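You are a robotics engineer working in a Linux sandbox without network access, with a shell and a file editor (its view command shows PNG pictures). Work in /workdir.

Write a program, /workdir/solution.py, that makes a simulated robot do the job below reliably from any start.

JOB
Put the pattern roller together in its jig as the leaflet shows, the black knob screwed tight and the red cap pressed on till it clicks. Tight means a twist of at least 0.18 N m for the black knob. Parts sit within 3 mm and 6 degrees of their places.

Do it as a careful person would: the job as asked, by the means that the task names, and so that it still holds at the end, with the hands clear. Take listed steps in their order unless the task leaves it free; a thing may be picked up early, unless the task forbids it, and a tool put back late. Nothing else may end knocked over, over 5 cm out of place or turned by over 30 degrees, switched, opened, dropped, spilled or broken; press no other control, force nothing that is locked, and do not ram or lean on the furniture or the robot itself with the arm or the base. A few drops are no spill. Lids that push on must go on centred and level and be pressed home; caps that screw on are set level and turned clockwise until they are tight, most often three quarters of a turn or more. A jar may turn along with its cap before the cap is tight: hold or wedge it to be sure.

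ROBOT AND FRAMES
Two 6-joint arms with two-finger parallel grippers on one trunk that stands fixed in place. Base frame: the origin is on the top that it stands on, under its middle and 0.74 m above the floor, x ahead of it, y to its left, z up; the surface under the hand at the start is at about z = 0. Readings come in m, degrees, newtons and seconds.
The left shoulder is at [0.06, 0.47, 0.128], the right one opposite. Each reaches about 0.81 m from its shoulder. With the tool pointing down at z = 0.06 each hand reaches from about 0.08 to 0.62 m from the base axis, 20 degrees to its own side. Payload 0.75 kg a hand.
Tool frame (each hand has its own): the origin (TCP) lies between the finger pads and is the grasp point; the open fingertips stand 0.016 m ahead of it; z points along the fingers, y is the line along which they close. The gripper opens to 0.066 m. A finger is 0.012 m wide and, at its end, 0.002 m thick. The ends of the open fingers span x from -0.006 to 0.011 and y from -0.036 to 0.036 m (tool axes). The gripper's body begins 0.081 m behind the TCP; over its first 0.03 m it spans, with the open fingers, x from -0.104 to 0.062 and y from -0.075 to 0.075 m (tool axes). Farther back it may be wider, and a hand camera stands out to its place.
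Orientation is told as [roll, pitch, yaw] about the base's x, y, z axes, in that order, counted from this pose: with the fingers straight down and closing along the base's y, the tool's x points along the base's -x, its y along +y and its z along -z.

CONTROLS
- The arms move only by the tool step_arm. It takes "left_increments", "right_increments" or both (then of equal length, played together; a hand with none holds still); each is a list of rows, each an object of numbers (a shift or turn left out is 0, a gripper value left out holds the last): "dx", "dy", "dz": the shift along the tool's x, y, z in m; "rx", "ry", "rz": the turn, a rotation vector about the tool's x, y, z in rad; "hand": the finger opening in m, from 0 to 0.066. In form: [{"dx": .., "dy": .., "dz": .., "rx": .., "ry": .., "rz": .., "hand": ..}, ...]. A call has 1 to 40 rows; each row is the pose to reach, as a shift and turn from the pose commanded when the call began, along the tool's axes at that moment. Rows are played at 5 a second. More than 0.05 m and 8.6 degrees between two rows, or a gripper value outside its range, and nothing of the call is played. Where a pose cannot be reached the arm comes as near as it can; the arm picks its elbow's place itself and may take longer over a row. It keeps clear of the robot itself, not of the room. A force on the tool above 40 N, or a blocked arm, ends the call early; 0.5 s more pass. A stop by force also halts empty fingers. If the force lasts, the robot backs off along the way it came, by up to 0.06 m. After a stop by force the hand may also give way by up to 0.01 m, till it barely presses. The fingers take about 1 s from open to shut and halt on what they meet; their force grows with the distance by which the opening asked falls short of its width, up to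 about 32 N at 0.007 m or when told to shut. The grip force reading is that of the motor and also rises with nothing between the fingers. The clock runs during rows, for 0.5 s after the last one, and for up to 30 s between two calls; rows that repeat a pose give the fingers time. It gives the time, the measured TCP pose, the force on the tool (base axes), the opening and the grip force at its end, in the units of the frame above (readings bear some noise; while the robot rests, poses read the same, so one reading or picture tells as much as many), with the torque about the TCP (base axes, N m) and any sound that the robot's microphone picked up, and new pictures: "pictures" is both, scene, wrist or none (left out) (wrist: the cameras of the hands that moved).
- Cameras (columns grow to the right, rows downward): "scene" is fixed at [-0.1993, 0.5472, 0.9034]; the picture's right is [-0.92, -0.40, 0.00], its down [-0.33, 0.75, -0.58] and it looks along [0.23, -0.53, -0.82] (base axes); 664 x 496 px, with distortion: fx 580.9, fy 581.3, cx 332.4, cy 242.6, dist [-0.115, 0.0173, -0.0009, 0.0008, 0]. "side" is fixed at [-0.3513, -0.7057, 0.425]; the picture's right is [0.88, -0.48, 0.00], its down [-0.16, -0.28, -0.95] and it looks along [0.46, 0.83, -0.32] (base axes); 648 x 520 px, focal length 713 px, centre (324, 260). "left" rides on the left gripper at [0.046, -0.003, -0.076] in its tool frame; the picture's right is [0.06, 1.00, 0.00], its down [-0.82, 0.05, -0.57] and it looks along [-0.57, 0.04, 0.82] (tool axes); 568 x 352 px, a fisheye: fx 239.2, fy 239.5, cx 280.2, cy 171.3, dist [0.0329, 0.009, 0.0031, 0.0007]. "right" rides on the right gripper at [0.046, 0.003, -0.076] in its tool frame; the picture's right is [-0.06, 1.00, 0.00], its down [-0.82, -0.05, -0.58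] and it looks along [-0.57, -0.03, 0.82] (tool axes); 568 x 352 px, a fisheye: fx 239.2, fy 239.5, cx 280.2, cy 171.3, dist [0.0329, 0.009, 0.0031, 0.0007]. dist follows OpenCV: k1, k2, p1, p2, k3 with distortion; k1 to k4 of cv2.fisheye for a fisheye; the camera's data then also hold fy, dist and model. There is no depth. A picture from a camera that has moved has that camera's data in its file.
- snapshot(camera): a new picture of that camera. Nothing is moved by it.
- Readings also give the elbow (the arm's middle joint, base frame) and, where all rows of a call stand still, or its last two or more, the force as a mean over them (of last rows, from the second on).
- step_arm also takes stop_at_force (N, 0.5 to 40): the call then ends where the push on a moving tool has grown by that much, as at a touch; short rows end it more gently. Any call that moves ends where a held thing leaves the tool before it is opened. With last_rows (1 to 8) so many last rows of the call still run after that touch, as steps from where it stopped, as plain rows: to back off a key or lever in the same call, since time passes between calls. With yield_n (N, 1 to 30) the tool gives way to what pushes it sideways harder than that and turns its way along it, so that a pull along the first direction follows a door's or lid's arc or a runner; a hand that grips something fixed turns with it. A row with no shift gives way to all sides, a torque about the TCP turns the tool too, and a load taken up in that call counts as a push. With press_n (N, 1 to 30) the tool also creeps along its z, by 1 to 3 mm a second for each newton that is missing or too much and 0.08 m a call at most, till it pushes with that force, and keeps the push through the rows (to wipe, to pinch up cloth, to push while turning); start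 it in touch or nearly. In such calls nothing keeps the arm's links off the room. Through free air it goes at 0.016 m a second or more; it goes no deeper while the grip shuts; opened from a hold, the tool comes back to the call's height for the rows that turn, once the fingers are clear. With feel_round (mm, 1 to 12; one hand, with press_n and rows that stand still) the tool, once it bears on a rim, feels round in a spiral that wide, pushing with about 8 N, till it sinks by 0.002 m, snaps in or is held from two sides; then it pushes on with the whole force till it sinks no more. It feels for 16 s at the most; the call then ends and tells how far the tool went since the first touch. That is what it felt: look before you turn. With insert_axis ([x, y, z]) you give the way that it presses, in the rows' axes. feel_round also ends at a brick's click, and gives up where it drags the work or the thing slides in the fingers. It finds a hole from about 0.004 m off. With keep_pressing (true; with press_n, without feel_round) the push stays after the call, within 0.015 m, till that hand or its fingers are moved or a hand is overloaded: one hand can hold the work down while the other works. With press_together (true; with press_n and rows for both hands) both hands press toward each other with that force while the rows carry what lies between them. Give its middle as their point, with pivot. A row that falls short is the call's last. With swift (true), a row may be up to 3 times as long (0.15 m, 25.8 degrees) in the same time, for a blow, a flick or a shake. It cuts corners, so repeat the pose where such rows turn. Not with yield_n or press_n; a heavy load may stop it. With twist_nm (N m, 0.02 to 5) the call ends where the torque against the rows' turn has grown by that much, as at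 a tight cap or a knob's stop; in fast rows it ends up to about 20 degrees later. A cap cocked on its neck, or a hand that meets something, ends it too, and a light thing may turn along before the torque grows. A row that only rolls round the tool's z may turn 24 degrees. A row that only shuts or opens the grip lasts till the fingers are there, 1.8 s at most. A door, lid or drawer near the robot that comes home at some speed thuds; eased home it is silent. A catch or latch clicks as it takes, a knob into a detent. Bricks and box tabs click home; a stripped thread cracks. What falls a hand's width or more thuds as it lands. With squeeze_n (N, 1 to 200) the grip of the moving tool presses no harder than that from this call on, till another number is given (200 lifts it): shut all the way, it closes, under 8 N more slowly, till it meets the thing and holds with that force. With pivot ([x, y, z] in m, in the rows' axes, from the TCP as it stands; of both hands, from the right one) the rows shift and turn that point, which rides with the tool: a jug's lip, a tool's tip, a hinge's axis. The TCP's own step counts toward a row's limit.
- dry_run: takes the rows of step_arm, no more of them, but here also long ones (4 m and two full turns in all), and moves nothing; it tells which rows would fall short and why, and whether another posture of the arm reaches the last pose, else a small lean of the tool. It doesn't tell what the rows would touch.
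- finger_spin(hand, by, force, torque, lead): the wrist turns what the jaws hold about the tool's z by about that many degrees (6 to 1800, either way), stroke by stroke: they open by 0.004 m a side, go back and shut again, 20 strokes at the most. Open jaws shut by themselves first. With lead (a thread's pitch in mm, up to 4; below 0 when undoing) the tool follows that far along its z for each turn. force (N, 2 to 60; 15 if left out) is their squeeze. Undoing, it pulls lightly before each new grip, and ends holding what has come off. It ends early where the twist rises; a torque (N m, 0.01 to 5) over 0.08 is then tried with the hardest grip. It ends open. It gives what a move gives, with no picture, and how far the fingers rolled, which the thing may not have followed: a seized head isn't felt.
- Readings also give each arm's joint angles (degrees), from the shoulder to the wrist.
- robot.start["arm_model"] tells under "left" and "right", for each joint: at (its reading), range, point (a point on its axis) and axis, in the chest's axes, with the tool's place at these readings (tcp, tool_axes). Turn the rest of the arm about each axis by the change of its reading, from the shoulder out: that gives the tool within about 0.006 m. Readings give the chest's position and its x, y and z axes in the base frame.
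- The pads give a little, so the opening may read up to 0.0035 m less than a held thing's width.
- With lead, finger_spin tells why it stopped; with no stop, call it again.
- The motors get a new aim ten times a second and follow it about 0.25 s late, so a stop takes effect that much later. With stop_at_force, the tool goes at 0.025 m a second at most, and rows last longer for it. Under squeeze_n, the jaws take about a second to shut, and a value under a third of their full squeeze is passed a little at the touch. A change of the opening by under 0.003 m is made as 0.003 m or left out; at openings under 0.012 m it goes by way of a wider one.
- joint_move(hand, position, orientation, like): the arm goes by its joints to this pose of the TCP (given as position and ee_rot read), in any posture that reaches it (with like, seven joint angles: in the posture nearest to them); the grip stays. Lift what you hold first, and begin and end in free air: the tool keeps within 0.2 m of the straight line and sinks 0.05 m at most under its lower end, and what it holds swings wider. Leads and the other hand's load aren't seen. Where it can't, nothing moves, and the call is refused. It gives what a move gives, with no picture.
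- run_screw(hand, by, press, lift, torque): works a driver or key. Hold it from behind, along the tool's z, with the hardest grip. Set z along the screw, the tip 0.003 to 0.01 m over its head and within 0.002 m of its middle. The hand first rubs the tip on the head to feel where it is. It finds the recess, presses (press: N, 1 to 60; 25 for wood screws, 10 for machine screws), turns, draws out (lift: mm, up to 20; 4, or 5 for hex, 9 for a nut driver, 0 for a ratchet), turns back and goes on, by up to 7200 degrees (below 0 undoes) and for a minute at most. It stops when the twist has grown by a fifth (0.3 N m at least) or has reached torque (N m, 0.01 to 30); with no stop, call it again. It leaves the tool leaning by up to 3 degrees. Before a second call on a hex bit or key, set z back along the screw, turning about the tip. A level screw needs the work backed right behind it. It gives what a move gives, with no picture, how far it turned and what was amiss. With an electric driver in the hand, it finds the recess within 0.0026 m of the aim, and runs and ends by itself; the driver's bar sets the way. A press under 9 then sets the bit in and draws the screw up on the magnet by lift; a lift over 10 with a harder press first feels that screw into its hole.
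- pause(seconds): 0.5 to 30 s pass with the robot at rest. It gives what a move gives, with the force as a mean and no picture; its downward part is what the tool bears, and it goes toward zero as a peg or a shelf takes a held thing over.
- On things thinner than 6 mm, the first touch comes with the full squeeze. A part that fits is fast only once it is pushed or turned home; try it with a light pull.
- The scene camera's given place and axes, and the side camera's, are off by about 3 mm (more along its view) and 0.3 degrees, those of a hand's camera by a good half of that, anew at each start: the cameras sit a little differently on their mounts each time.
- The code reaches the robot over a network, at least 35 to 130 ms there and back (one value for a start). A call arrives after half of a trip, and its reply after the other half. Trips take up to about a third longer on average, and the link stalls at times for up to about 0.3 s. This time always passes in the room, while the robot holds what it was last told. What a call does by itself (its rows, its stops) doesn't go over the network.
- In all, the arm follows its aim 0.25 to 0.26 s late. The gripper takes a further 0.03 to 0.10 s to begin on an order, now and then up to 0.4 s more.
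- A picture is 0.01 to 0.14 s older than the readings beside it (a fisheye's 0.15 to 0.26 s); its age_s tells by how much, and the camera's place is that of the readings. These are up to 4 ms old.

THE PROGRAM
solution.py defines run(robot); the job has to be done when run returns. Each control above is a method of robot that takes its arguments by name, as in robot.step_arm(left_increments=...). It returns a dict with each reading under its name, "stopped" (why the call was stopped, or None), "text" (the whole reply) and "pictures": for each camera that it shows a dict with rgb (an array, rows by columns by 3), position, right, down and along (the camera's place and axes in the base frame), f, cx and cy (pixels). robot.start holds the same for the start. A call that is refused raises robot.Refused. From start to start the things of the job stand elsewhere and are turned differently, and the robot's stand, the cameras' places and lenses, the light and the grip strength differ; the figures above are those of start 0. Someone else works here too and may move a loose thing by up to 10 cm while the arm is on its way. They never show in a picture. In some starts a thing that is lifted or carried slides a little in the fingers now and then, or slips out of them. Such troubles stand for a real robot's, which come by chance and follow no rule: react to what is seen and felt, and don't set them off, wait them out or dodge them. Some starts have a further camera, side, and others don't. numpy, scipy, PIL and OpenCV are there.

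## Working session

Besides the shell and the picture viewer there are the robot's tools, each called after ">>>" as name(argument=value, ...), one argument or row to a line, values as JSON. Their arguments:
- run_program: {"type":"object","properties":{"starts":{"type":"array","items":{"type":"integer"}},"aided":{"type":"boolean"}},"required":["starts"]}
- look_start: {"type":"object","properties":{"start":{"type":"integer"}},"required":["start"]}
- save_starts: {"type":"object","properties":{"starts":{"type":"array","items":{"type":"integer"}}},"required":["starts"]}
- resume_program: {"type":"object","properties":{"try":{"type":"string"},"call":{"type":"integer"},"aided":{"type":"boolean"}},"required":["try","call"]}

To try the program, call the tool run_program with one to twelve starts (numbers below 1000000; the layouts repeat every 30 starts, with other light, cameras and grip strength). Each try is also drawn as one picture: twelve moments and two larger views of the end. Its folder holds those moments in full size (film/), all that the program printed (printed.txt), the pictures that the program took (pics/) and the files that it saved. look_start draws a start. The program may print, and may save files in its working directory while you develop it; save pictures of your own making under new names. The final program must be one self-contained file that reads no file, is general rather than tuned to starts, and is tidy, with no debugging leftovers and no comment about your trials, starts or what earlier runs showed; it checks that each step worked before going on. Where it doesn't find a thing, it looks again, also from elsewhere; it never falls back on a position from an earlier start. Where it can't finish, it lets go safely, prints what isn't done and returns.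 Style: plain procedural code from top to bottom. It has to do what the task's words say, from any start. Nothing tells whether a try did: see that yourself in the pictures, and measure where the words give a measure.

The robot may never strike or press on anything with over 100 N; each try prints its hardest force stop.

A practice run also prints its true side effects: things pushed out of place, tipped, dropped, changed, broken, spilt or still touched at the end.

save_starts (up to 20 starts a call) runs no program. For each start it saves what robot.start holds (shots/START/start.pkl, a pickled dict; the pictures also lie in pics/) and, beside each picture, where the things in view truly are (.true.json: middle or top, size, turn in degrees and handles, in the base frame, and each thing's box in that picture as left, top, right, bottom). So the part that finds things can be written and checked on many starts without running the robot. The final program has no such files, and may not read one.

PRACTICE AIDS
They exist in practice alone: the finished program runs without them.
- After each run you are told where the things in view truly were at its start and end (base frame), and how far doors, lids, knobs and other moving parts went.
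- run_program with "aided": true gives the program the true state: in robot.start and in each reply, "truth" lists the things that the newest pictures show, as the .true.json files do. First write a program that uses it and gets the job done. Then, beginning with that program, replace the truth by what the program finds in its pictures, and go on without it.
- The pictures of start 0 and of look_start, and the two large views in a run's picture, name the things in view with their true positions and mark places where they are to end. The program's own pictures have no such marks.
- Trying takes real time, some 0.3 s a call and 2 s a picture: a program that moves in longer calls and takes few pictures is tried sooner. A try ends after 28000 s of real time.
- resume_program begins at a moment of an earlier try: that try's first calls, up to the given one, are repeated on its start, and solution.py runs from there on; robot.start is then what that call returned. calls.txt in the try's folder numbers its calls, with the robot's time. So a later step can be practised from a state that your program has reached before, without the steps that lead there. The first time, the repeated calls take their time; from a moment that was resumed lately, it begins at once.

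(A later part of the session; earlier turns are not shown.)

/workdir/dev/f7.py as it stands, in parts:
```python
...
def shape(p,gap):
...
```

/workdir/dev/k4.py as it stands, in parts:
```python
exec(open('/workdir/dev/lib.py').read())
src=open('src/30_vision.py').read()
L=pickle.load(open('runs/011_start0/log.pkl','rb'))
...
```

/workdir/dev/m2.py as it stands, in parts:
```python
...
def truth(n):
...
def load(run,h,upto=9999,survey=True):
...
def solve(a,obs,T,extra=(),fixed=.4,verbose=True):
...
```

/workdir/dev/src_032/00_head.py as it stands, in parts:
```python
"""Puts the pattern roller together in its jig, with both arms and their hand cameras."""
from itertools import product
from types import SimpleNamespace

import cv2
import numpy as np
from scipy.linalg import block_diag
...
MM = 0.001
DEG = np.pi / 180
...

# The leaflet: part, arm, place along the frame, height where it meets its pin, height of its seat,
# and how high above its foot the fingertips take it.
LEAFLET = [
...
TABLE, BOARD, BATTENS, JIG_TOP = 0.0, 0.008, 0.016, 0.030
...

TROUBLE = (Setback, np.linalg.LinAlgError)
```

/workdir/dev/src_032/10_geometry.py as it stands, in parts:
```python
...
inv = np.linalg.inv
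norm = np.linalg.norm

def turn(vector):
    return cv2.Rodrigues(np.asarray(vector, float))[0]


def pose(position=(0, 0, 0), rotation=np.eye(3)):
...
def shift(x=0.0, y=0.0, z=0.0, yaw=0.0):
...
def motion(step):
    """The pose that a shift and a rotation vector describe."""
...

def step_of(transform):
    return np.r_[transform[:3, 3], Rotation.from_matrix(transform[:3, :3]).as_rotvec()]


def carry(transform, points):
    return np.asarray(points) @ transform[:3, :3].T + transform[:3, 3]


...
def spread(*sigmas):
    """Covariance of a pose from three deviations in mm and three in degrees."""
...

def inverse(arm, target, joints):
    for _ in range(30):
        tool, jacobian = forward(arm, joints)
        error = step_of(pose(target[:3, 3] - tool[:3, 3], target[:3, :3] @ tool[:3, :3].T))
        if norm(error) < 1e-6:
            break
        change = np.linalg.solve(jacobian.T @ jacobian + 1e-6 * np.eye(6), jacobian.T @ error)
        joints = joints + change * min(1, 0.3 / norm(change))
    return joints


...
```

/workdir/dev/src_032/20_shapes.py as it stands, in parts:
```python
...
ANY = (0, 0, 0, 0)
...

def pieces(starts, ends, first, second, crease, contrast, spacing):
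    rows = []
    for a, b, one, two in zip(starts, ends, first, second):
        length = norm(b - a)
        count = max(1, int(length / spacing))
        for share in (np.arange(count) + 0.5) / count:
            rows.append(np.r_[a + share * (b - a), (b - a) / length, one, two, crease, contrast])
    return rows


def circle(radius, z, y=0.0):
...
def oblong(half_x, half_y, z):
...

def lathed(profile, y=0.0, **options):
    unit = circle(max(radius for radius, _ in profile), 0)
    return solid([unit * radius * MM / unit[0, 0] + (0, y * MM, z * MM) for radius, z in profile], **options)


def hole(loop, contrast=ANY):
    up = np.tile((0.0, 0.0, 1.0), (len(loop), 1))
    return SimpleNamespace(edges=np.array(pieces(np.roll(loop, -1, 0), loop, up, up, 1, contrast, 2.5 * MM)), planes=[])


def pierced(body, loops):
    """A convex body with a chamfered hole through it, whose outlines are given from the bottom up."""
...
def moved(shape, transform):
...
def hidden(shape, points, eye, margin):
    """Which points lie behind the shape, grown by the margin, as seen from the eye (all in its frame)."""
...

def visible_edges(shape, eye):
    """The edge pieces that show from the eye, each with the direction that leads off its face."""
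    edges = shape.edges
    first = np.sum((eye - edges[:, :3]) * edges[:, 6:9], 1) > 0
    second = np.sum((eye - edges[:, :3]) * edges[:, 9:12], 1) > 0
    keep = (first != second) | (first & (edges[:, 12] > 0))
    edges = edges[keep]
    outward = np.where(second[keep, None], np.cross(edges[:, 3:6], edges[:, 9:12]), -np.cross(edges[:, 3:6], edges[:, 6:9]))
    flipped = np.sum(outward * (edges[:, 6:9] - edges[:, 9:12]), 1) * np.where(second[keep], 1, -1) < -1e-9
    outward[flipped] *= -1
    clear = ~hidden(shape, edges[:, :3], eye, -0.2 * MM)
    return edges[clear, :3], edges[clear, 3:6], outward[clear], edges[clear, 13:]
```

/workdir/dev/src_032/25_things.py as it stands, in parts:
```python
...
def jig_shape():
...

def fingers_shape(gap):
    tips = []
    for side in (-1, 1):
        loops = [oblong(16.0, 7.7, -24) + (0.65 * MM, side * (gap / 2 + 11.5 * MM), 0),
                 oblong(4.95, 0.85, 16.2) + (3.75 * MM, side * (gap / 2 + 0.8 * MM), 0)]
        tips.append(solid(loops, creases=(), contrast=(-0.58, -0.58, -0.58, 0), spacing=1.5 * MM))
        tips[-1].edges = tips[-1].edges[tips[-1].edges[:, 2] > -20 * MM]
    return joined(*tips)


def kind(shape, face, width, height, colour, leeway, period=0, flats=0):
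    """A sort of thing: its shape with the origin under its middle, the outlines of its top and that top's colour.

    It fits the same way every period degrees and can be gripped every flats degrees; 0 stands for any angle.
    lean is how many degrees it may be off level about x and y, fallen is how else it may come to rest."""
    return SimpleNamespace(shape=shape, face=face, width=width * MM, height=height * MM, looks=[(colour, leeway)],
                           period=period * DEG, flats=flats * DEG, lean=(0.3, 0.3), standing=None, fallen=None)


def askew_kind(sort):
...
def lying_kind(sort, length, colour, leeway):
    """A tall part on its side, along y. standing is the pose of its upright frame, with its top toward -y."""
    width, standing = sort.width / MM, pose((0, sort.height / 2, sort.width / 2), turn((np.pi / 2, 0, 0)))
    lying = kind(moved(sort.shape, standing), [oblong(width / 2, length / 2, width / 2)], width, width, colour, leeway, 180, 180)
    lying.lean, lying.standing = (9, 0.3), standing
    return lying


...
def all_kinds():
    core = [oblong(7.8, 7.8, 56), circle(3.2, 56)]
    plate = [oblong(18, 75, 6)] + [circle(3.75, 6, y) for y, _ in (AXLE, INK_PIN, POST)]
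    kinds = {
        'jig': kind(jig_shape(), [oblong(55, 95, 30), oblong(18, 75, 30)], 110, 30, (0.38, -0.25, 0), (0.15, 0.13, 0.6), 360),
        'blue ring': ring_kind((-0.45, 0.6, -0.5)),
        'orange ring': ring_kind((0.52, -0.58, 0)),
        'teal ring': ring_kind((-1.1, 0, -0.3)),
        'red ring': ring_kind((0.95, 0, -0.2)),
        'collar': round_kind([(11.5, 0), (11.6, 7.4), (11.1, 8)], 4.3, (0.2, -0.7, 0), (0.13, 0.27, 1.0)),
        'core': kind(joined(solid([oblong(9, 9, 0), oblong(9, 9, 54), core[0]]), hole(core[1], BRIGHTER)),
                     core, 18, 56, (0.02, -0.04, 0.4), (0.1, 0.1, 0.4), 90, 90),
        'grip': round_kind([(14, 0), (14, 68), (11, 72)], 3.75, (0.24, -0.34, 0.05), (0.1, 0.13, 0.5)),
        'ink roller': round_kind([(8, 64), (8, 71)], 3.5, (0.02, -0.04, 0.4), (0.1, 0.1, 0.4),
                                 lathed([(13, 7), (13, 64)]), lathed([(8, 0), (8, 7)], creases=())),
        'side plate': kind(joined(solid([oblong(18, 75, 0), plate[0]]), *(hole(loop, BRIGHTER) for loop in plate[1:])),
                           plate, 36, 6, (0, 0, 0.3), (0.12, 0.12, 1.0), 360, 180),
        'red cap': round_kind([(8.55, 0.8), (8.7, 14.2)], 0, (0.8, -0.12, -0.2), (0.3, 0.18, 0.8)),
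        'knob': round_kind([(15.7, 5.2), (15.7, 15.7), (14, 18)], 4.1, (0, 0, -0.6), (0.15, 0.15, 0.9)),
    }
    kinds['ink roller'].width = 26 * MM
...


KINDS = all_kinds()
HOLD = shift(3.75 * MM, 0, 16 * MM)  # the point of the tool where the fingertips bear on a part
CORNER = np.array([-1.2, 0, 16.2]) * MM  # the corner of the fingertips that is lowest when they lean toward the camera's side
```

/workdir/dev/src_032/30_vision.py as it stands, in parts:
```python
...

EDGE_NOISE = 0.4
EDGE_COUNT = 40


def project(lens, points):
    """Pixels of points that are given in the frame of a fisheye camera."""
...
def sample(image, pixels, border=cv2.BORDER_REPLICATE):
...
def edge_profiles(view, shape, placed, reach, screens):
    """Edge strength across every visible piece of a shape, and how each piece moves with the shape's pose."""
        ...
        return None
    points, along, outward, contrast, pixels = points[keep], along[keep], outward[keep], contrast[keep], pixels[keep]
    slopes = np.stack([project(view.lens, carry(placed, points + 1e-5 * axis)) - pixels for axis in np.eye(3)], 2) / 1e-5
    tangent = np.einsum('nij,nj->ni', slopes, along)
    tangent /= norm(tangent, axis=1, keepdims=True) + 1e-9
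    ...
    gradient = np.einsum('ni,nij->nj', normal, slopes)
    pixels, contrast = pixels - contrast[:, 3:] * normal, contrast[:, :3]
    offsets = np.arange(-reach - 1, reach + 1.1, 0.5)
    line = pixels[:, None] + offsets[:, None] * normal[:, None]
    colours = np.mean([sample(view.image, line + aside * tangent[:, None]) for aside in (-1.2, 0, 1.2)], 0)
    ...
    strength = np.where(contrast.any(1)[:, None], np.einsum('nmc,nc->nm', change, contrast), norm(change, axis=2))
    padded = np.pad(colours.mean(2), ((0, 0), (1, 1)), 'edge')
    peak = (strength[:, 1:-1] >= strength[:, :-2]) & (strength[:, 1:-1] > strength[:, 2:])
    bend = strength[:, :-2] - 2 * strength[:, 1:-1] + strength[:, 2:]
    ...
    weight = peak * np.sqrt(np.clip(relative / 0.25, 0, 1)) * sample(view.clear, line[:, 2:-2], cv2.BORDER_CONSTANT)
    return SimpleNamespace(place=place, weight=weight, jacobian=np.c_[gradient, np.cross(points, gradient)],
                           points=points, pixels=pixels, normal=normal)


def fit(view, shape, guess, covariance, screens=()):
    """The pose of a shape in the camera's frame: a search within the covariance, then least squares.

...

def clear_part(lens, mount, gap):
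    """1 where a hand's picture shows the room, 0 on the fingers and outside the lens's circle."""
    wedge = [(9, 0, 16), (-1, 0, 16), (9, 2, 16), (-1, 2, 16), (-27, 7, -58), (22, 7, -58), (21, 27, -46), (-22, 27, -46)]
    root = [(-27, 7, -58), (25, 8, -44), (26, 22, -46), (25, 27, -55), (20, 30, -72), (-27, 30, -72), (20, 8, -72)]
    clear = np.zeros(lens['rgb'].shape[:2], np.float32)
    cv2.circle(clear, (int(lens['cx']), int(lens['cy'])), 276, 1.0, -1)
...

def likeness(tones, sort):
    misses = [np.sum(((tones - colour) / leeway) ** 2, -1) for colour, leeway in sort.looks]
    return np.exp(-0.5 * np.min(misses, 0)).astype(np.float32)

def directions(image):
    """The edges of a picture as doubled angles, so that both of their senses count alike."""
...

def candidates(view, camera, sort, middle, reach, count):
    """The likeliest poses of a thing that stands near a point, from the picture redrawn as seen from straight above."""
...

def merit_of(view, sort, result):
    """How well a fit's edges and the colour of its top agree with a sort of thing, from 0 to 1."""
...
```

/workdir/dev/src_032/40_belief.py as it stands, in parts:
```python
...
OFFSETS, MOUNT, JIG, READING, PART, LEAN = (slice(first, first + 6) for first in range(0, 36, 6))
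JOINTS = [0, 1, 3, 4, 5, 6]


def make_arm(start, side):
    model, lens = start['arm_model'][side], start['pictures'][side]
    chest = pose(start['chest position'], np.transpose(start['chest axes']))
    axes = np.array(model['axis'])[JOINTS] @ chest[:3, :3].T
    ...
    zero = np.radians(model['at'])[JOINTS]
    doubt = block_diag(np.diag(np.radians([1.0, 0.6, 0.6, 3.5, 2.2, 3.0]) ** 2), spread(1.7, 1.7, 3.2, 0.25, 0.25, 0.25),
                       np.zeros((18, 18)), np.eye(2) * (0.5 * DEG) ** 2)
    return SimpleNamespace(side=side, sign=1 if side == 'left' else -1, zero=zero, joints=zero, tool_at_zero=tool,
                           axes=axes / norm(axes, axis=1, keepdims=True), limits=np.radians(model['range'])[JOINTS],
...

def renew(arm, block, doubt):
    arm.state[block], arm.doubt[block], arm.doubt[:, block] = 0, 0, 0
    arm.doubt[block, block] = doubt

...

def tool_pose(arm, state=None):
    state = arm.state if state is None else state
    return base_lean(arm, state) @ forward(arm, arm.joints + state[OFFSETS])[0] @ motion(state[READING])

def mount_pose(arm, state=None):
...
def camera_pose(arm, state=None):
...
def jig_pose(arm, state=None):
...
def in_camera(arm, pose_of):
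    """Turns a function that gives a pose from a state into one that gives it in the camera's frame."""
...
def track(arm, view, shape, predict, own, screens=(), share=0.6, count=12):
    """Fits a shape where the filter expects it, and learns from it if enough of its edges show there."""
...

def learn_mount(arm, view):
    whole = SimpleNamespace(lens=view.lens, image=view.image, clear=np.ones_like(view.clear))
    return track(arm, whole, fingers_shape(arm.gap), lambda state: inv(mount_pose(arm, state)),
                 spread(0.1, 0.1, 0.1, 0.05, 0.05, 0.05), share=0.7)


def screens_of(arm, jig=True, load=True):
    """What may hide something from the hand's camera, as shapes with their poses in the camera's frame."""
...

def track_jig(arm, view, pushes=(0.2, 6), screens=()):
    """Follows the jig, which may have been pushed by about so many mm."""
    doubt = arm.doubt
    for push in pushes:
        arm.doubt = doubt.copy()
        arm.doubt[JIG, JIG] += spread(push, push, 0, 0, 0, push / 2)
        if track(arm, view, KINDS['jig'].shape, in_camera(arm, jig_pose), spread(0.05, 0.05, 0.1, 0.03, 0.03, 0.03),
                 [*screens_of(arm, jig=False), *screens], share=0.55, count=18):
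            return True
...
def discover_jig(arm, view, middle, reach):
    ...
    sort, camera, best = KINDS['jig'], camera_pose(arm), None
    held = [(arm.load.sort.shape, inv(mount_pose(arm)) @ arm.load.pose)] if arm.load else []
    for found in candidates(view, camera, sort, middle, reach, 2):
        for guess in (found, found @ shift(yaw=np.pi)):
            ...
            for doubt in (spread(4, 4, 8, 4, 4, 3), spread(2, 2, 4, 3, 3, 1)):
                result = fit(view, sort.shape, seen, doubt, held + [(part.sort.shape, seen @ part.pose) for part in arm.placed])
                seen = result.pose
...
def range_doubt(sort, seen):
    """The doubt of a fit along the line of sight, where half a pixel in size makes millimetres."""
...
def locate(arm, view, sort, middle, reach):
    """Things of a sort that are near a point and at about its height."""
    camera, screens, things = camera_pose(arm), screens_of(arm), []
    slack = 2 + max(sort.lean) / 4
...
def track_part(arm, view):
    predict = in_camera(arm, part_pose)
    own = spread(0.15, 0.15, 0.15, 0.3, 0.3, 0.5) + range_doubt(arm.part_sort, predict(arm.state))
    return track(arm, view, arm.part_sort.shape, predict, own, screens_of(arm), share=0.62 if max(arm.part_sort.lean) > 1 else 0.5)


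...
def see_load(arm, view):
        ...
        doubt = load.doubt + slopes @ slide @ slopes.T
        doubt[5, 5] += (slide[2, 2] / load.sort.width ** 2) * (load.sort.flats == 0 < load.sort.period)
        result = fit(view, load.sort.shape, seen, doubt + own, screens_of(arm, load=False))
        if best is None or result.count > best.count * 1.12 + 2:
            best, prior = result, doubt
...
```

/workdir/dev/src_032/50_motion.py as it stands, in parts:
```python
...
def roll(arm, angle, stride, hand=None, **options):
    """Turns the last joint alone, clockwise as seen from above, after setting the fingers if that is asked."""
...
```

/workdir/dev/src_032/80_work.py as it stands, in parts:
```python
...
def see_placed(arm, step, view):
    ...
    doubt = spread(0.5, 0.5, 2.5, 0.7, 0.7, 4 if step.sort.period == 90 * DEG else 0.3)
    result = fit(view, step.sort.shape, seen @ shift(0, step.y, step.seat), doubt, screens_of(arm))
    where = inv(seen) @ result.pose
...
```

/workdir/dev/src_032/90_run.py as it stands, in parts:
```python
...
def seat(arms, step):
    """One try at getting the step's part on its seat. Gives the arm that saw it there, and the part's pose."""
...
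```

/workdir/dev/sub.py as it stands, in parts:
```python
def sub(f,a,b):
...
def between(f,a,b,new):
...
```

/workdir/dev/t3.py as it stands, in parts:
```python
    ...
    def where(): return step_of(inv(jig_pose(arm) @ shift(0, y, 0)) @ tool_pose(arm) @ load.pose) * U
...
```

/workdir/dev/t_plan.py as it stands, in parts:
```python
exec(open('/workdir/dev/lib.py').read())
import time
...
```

```bash
cd /workdir; cat > /tmp/tidy1.py <<'E'
import sys; sys.path.insert(0,'/workdir/dev')
from sub import *
f='src/00_head.py'
sub(f,'''"""Puts the pattern roller together in its jig, with both arms and their hand cameras."""''',
'''"""Puts the pattern roller together in its jig, with both arms and their hand cameras.

The shapes of the jig and the parts are fitted to the hand cameras' pictures, and a filter learns from these fits
how the joint readings differ from the truth. Each part is then found, gripped, measured between the fingers,
set on its pin and checked on its seat. At last the cap is pressed till it clicks and the knob is turned tight.
"""''')
sub(f,'''# The leaflet: part, arm, place along the frame, height where it meets its pin, height of its seat,
# and how high above its foot the fingertips take it.''','''# The leaflet, in mm: part, the arm that looks for it first, place along the frame, height where it meets its pin,
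# height of its seat, and how high above its foot the fingertips take it.''')
sub(f,'''TROUBLE = (Setback, np.linalg.LinAlgError)''','''TROUBLE = (Setback, ValueError, cv2.error)  # also what the arithmetic raises on a picture that makes no sense''')

f='src/10_geometry.py'
sub(f,'''def turn(vector):
''','''def turn(vector):
    """The rotation matrix of a rotation vector."""
''')
sub(f,'''def step_of(transform):
''','''def step_of(transform):
    """The shift and the rotation vector of a pose."""
''')
sub(f,'''def carry(transform, points):
''','''def carry(transform, points):
    """Points that are given in a pose's frame, in the frame round it."""
''')
sub(f,'''def inverse(arm, target, joints):
''','''def inverse(arm, target, joints):
    """The joint angles for a tool pose, near these."""
''')

f='src/20_shapes.py'
sub(f,'''def pieces(starts, ends, first, second, crease, contrast, spacing):
''','''def pieces(starts, ends, first, second, crease, contrast, spacing):
    """Rows of the edge table for straight edges, each between a first and a second face."""
''')
sub(f,'''def lathed(profile, y=0.0, **options):
''','''def lathed(profile, y=0.0, **options):
    """A round solid from pairs of radius and height in mm."""
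''')
sub(f,'''def hole(loop, contrast=ANY):
    up = np.tile((0.0, 0.0, 1.0), (len(loop), 1))
    return SimpleNamespace(edges=np.array(pieces(np.roll(loop, -1, 0), loop, up, up, 1, contrast, 2.5 * MM)), planes=[])
''','''def hole(loop, contrast=ANY):
    """The rim of a hole in a level face."""
    up = np.tile((0.0, 0.0, 1.0), (len(loop), 1))
    rows = pieces(np.roll(loop, -1, 0), loop, up, up, 1, contrast, 2.5 * MM)
    return SimpleNamespace(edges=np.array(rows), planes=[])
''')
between(f,'def visible_edges',None,'''def visible_edges(shape, eye):
    """The edge pieces that show from the eye, each with the direction that leads off its face."""
    sights = eye - shape.edges[:, :3]
    first_shows = np.sum(sights * shape.edges[:, 6:9], 1) > 0
    second_shows = np.sum(sights * shape.edges[:, 9:12], 1) > 0
    keep = (first_shows != second_shows) | (first_shows & (shape.edges[:, 12] > 0))
    points, along, first, second, _, contrast = np.split(shape.edges[keep], (3, 6, 9, 12, 13), 1)
    outward = np.where(second_shows[keep, None], np.cross(along, second), -np.cross(along, first))
    flipped = np.sum(outward * (first - second), 1) * np.where(second_shows[keep], 1, -1) < -1e-9
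    outward[flipped] *= -1
    clear = ~hidden(shape, points, eye, -0.2 * MM)
    return points[clear], along[clear], outward[clear], contrast[clear]


''')

f='src/25_things.py'
sub(f,'''def fingers_shape(gap):
''','''def fingers_shape(gap):
    """The ends of the two fingers, in the tool's frame."""
''')
sub(f,'''    It fits the same way every period degrees and can be gripped every flats degrees; 0 stands for any angle.
    lean is how many degrees it may be off level about x and y, fallen is how else it may come to rest."""
    return SimpleNamespace(shape=shape, face=face, width=width * MM, height=height * MM, looks=[(colour, leeway)],
                           period=period * DEG, flats=flats * DEG, lean=(0.3, 0.3), standing=None, fallen=None)
''','''    It fits the same way every period degrees and can be gripped every flats degrees; 0 stands for any angle.
    lean is how many degrees it may be off level about x and y, fallen is how else it may come to rest.
    """
    return SimpleNamespace(shape=shape, face=face, width=width * MM, height=height * MM, looks=[(colour, leeway)],
                           period=period * DEG, flats=flats * DEG, lean=(0.3, 0.3), standing=None, fallen=None)
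''')
sub(f,'''    lying = kind(moved(sort.shape, standing), [oblong(width / 2, length / 2, width / 2)], width, width, colour, leeway, 180, 180)
''','''    face = [oblong(width / 2, length / 2, width / 2)]
    lying = kind(moved(sort.shape, standing), face, width, width, colour, leeway, 180, 180)
''')
sub(f,'''        'jig': kind(jig_shape(), [oblong(55, 95, 30), oblong(18, 75, 30)], 110, 30, (0.38, -0.25, 0), (0.15, 0.13, 0.6), 360),
''','''        'jig': kind(jig_shape(), [oblong(55, 95, 30), oblong(18, 75, 30)],
                    110, 30, (0.38, -0.25, 0), (0.15, 0.13, 0.6), 360),
''')
sub(f,'''CORNER = np.array([-1.2, 0, 16.2]) * MM  # the corner of the fingertips that is lowest when they lean toward the camera's side
''','''CORNER = np.array([-1.2, 0, 16.2]) * MM  # the corner of the fingertips that is lowest when the tool leans inward
''')

f='src/30_vision.py'
sub(f,'''EDGE_NOISE = 0.4
EDGE_COUNT = 40
''','''EDGE_NOISE = 0.4  # pixels
EDGE_COUNT = 40  # more edge pieces than this do not make a fit any surer
''')
sub(f,'''    points, along, outward, contrast, pixels = points[keep], along[keep], outward[keep], contrast[keep], pixels[keep]
    slopes = np.stack([project(view.lens, carry(placed, points + 1e-5 * axis)) - pixels for axis in np.eye(3)], 2) / 1e-5
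''','''    points, along, outward, contrast, pixels = (rows[keep] for rows in (points, along, outward, contrast, pixels))

    nudged = [project(view.lens, carry(placed, points + 1e-5 * axis)) for axis in np.eye(3)]
    slopes = (np.stack(nudged, 2) - pixels[..., None]) / 1e-5
''')
sub(f,'''    pixels, contrast = pixels - contrast[:, 3:] * normal, contrast[:, :3]
    offsets''','''
    pixels, contrast = pixels - contrast[:, 3:] * normal, contrast[:, :3]
    offsets''')
sub(f,'''    padded = np.pad(colours''','''
    padded = np.pad(colours''')
sub(f,'''    return SimpleNamespace(place=place, weight=weight, jacobian=np.c_[gradient, np.cross(points, gradient)],
                           points=points, pixels=pixels, normal=normal)
''','''    return SimpleNamespace(pixels=pixels, place=place, weight=weight, jacobian=np.c_[gradient, np.cross(points, gradient)])
''')
between(f,'def fit(','def clear_part','''def coarse_fit(view, shape, guess, covariance, screens):
    """The pose within the covariance that best matches the picture's edges, by ever narrower trials; or None."""
    random = np.random.default_rng(0)
    root, stiffness, placed = np.linalg.cholesky(covariance), inv(covariance), guess
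    edges = edge_profiles(view, shape, placed, 2, screens)
    while edges is not None:
        doubt = np.sqrt(np.mean(np.sum((edges.jacobian @ root) ** 2, 1)))
        if doubt <= 0.6:
            return placed
        reach = int(min(3 * doubt + 3, 40))
        edges = edge_profiles(view, shape, placed, reach, screens)
        if edges is None:
            break
        grid = np.arange(-reach, reach + 0.1, 0.5)
        blur = max(0.7, doubt / 3.5)
        score = (edges.weight[:, :, None] * np.exp(-0.5 * ((grid[:, None] - grid) / blur) ** 2)).max(1)
        steps = np.r_[np.zeros((1, 6)), random.normal(size=(2500, 6)) @ root.T]
        index = np.clip(np.rint(2 * (steps @ edges.jacobian.T + reach)).astype(int), 0, len(grid) - 1)
        strayed = steps + step_of(inv(guess) @ placed)
        merit = 40 * score[np.arange(len(score)), index].mean(1) - 0.5 * np.sum(strayed @ stiffness * strayed, 1)
        placed = placed @ motion(steps[merit.argmax()])
        known = edges.jacobian.T @ edges.jacobian / len(score)
        root = np.linalg.cholesky(inv(inv(root @ root.T) + known / (0.35 * doubt) ** 2))
    return None


def fit(view, shape, guess, covariance, screens=()):
    """The pose of a shape in the camera's frame: a search within the covariance, then least squares.

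    Gives the pose, the information that the picture holds on it, and the share and count of its edges that were found.
    """
    stiffness, placed = inv(covariance), coarse_fit(view, shape, guess, covariance, screens)
    for width in (1.5, 1.1, 0.8, 0.6, 0.6):
        edges = None if placed is None else edge_profiles(view, shape, placed, 4, screens)
        if edges is None:
            return SimpleNamespace(pose=guess, information=np.zeros((6, 6)), share=0.0, count=0)
        rows = np.arange(len(edges.place))
        best = (edges.weight * np.exp(-0.5 * (edges.place / (1.5 * width)) ** 2)).argmax(1)
        miss, found = edges.place[rows, best], edges.weight[rows, best]
        weight = found / (1 + (miss / width) ** 2) ** 2
        weight = weight / (EDGE_NOISE ** 2 * max(1, weight.sum() / EDGE_COUNT))
        information = edges.jacobian.T * weight @ edges.jacobian
        pull = edges.jacobian.T @ (weight * miss) - stiffness @ step_of(inv(guess) @ placed)
        placed = placed @ motion(np.linalg.solve(information + stiffness, pull))
    good = (np.abs(miss) < 1.0) & (found > 0.25)
    return SimpleNamespace(pose=placed, information=information, share=good.mean(), count=int(good.sum()))


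''')
sub(f,'''pixels=pixels, place=place''','''place=place''')
sub(f,'''    wedge = [(9, 0, 16), (-1, 0, 16), (9, 2, 16), (-1, 2, 16), (-27, 7, -58), (22, 7, -58), (21, 27, -46), (-22, 27, -46)]
''','''    wedge = [(9, 0, 16), (-1, 0, 16), (9, 2, 16), (-1, 2, 16),
             (-27, 7, -58), (22, 7, -58), (21, 27, -46), (-22, 27, -46)]
''')
sub(f,'''def likeness(tones, sort):
''','''def likeness(tones, sort):
    """How well tones agree with the colour of a sort of thing, from 0 to 1."""
''')
between(f,'def candidates(','def merit_of','''def match_from_above(tones, clear, sort, yaws, cell, margin):
    """For each yaw and each cell of a picture from straight above, how well a thing's outline and colour fit there."""
    alike = likeness(tones, sort) * clear
    cosine, sine, power = directions(tones)
    cosine, sine = (part * clear / (power + 0.03 ** 2) for part in (cosine, sine))
    scores = []
    for yaw in yaws:
        face = np.zeros((2 * margin + 1,) * 2, np.uint8)
        loops = [carry(shift(yaw=yaw), loop)[:, :2] / cell + margin for loop in sort.face]
        cv2.fillPoly(face, [np.rint(16 * loop).astype(np.int32) for loop in loops], 1, shift=4)
        around = np.float32(cv2.dilate(face, np.ones((11, 11))) - face)
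        face = np.float32(face)
        rim_cosine, rim_sine, rim = directions(cv2.GaussianBlur(face, (0, 0), 0.7))
        outline = cv2.filter2D(cosine, -1, rim_cosine / rim.sum()) + cv2.filter2D(sine, -1, rim_sine / rim.sum())
        scores.append(outline + cv2.filter2D(alike, -1, face / face.sum() - 0.6 * around / around.sum()))
    return np.array(scores)[:, margin:-margin, margin:-margin]


def redrawn(view, camera, xs, ys, z):
    """A grid of points on a level plane, the picture's tones there, and whether the picture shows them."""
    ground = np.dstack([*np.meshgrid(xs, ys), np.full((len(ys), len(xs)), z)])
    pixels = project(view.lens, carry(inv(camera), ground))
    return ground, sample(view.tones, pixels), sample(view.clear, pixels, cv2.BORDER_CONSTANT)


def candidates(view, camera, sort, middle, reach, count):
    """The likeliest poses of a thing that stands near a point."""
    size = np.abs(sort.face[0][:, :2]).max()
    cell = max(0.8 * MM, size / 45)
    margin = int(norm(sort.face[0][:, :2], axis=1).max() / cell) + 8
    line = np.arange(-int(reach / cell) - margin, int(reach / cell) + margin + 1) * cell
    ground, tones, clear = redrawn(view, camera, line + middle[0], line + middle[1], sort.face[0][0, 2] + middle[2])
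    yaws = np.arange(0, sort.period or 1e-3, max(5 * DEG, 3.5 * MM / size))
    scores = match_from_above(tones, clear, sort, yaws, cell, margin)
    best, poses = scores.max(0), []
    for _ in range(count):
        row, column = np.unravel_index(best.argmax(), best.shape)
        if best[row, column] < 0.25:
            break
        x, y, _ = ground[row + margin, column + margin]
        poses.append(shift(x, y, middle[2], yaws[scores[:, row, column].argmax()]))
        cv2.circle(best, (int(column), int(row)), int(sort.width / 2 / cell), 0, -1)
    return poses


def bare_spots(view, camera, xs, ys):
    """Points of a grid on the table that have nothing but plain surface round them, the roomiest first."""
    ground, tones, clear = redrawn(view, camera, xs, ys, BOARD / 2)
    plain = (directions(tones)[2] < 0.027 ** 2) & (clear > 0.99)
    room = cv2.distanceTransform(np.uint8(np.pad(plain, 1)), cv2.DIST_L2, 5)[1:-1, 1:-1] * (xs[1] - xs[0])
    spots, room = ground[::8, ::8].reshape(-1, 3), room[::8, ::8].ravel()
    return spots[np.argsort(-room)][:np.sum(room > 20 * MM)]


''')

f='src/40_belief.py'
sub(f,'''JOINTS = [0, 1, 3, 4, 5, 6]
''','''JOINTS = [0, 1, 3, 4, 5, 6]  # the third of the seven angles that are read never changes
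''')
sub(f,'''def make_arm(start, side):
''','''def make_arm(start, side):
    """An arm's geometry and its filter, from what the robot tells at the start."""
''')
sub(f,'''    doubt = block_diag(np.diag(np.radians([1.0, 0.6, 0.6, 3.5, 2.2, 3.0]) ** 2), spread(1.7, 1.7, 3.2, 0.25, 0.25, 0.25),
                       np.zeros((18, 18)), np.eye(2) * (0.5 * DEG) ** 2)
''','''    doubt = block_diag(np.diag(np.radians([1.0, 0.6, 0.6, 3.5, 2.2, 3.0]) ** 2),
                       spread(1.7, 1.7, 3.2, 0.25, 0.25, 0.25), np.zeros((18, 18)), np.eye(2) * (0.5 * DEG) ** 2)
''')
sub(f,'''def renew(arm, block, doubt):
''','''def renew(arm, block, doubt):
    """Makes the filter forget a block of its state."""
''')
sub(f,'''def tool_pose(arm, state=None):
''','''def tool_pose(arm, state=None):
    """Where the tool truly is."""
''')
sub(f,'''def learn_mount(arm, view):
    whole = SimpleNamespace(lens=view.lens, image=view.image, clear=np.ones_like(view.clear))
    return track(arm, whole, fingers_shape(arm.gap), lambda state: inv(mount_pose(arm, state)),
                 spread(0.1, 0.1, 0.1, 0.05, 0.05, 0.05), share=0.7)
''','''def learn_mount(arm, view):
    """Learns from the fingertips in the picture how the camera sits on the hand."""
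    whole = SimpleNamespace(lens=view.lens, image=view.image, clear=np.ones_like(view.clear))
    track(arm, whole, fingers_shape(arm.gap), lambda state: inv(mount_pose(arm, state)),
          spread(0.1, 0.1, 0.1, 0.05, 0.05, 0.05), share=0.7)
''')
between(f,'def screens_of(','def track_jig','''# A screen is something that may hide a thing from the hand's camera: a shape and its pose in the camera's frame.

def load_screens(arm):
    return [(arm.load.sort.shape, inv(mount_pose(arm)) @ arm.load.pose)] if arm.load else []


def placed_screens(arm, jig):
    return [(part.sort.shape, jig @ part.pose) for part in arm.placed]


def jig_screens(arm):
    jig = inv(camera_pose(arm)) @ jig_pose(arm)
    return placed_screens(arm, jig) + [(KINDS['jig'].shape, jig)]


''')
sub(f,'''    doubt = arm.doubt
    for push in pushes:''','''    doubt = arm.doubt
    screens = [*load_screens(arm), *placed_screens(arm, inv(camera_pose(arm)) @ jig_pose(arm)), *screens]
    for push in pushes:''')
sub(f,'''                 [*screens_of(arm, jig=False), *screens], share=0.55, count=18):''','''                 screens, share=0.55, count=18):''')
sub(f,'''    held = [(arm.load.sort.shape, inv(mount_pose(arm)) @ arm.load.pose)] if arm.load else []
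''','')
sub(f,'''held + [(part.sort.shape, seen @ part.pose) for part in arm.placed])''','''load_screens(arm) + placed_screens(arm, seen))''')
sub(f,'''camera_pose(arm), screens_of(arm), []''','''camera_pose(arm), jig_screens(arm), []''')
sub(f,'''    predict = in_camera(arm, part_pose)
    own = spread(0.15, 0.15, 0.15, 0.3, 0.3, 0.5) + range_doubt(arm.part_sort, predict(arm.state))
    return track(arm, view, arm.part_sort.shape, predict, own, screens_of(arm), share=0.62 if max(arm.part_sort.lean) > 1 else 0.5)
''','''    """Follows the part that the hand is going for. Tells whether it still shows where it was."""
    sort, predict = arm.part_sort, in_camera(arm, part_pose)
    own = spread(0.15, 0.15, 0.15, 0.3, 0.3, 0.5) + range_doubt(sort, predict(arm.state))
    return track(arm, view, sort.shape, predict, own, jig_screens(arm), share=0.62 if max(sort.lean) > 1 else 0.5)
''')
sub(f,'''        doubt[5, 5] += (slide[2, 2] / load.sort.width ** 2) * (load.sort.flats == 0 < load.sort.period)
        result = fit(view, load.sort.shape, seen, doubt + own, screens_of(arm, load=False))
''','''        if load.sort.period and not load.sort.flats:  # a ring can roll between the fingers
            doubt[5, 5] += slide[2, 2] / load.sort.width ** 2
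        result = fit(view, load.sort.shape, seen, doubt + own, jig_screens(arm))
''')
sub('src/80_work.py','doubt, screens_of(arm))','doubt, jig_screens(arm))')
E
python /tmp/tidy1.py && grep -n "screens_of" src/*.py dev/hook.py; python dev/replay.py 032_start101 032_start106
```

```text
blue ring: it is not where it was seen
The roller is put together.
032_start101 same 458 458 0 57
collar: stopped in row 7 (left hand): the held thing left the tool; the commanded pose is now the measured one
The roller is put together.
032_start106 same 426 426 0 48
```

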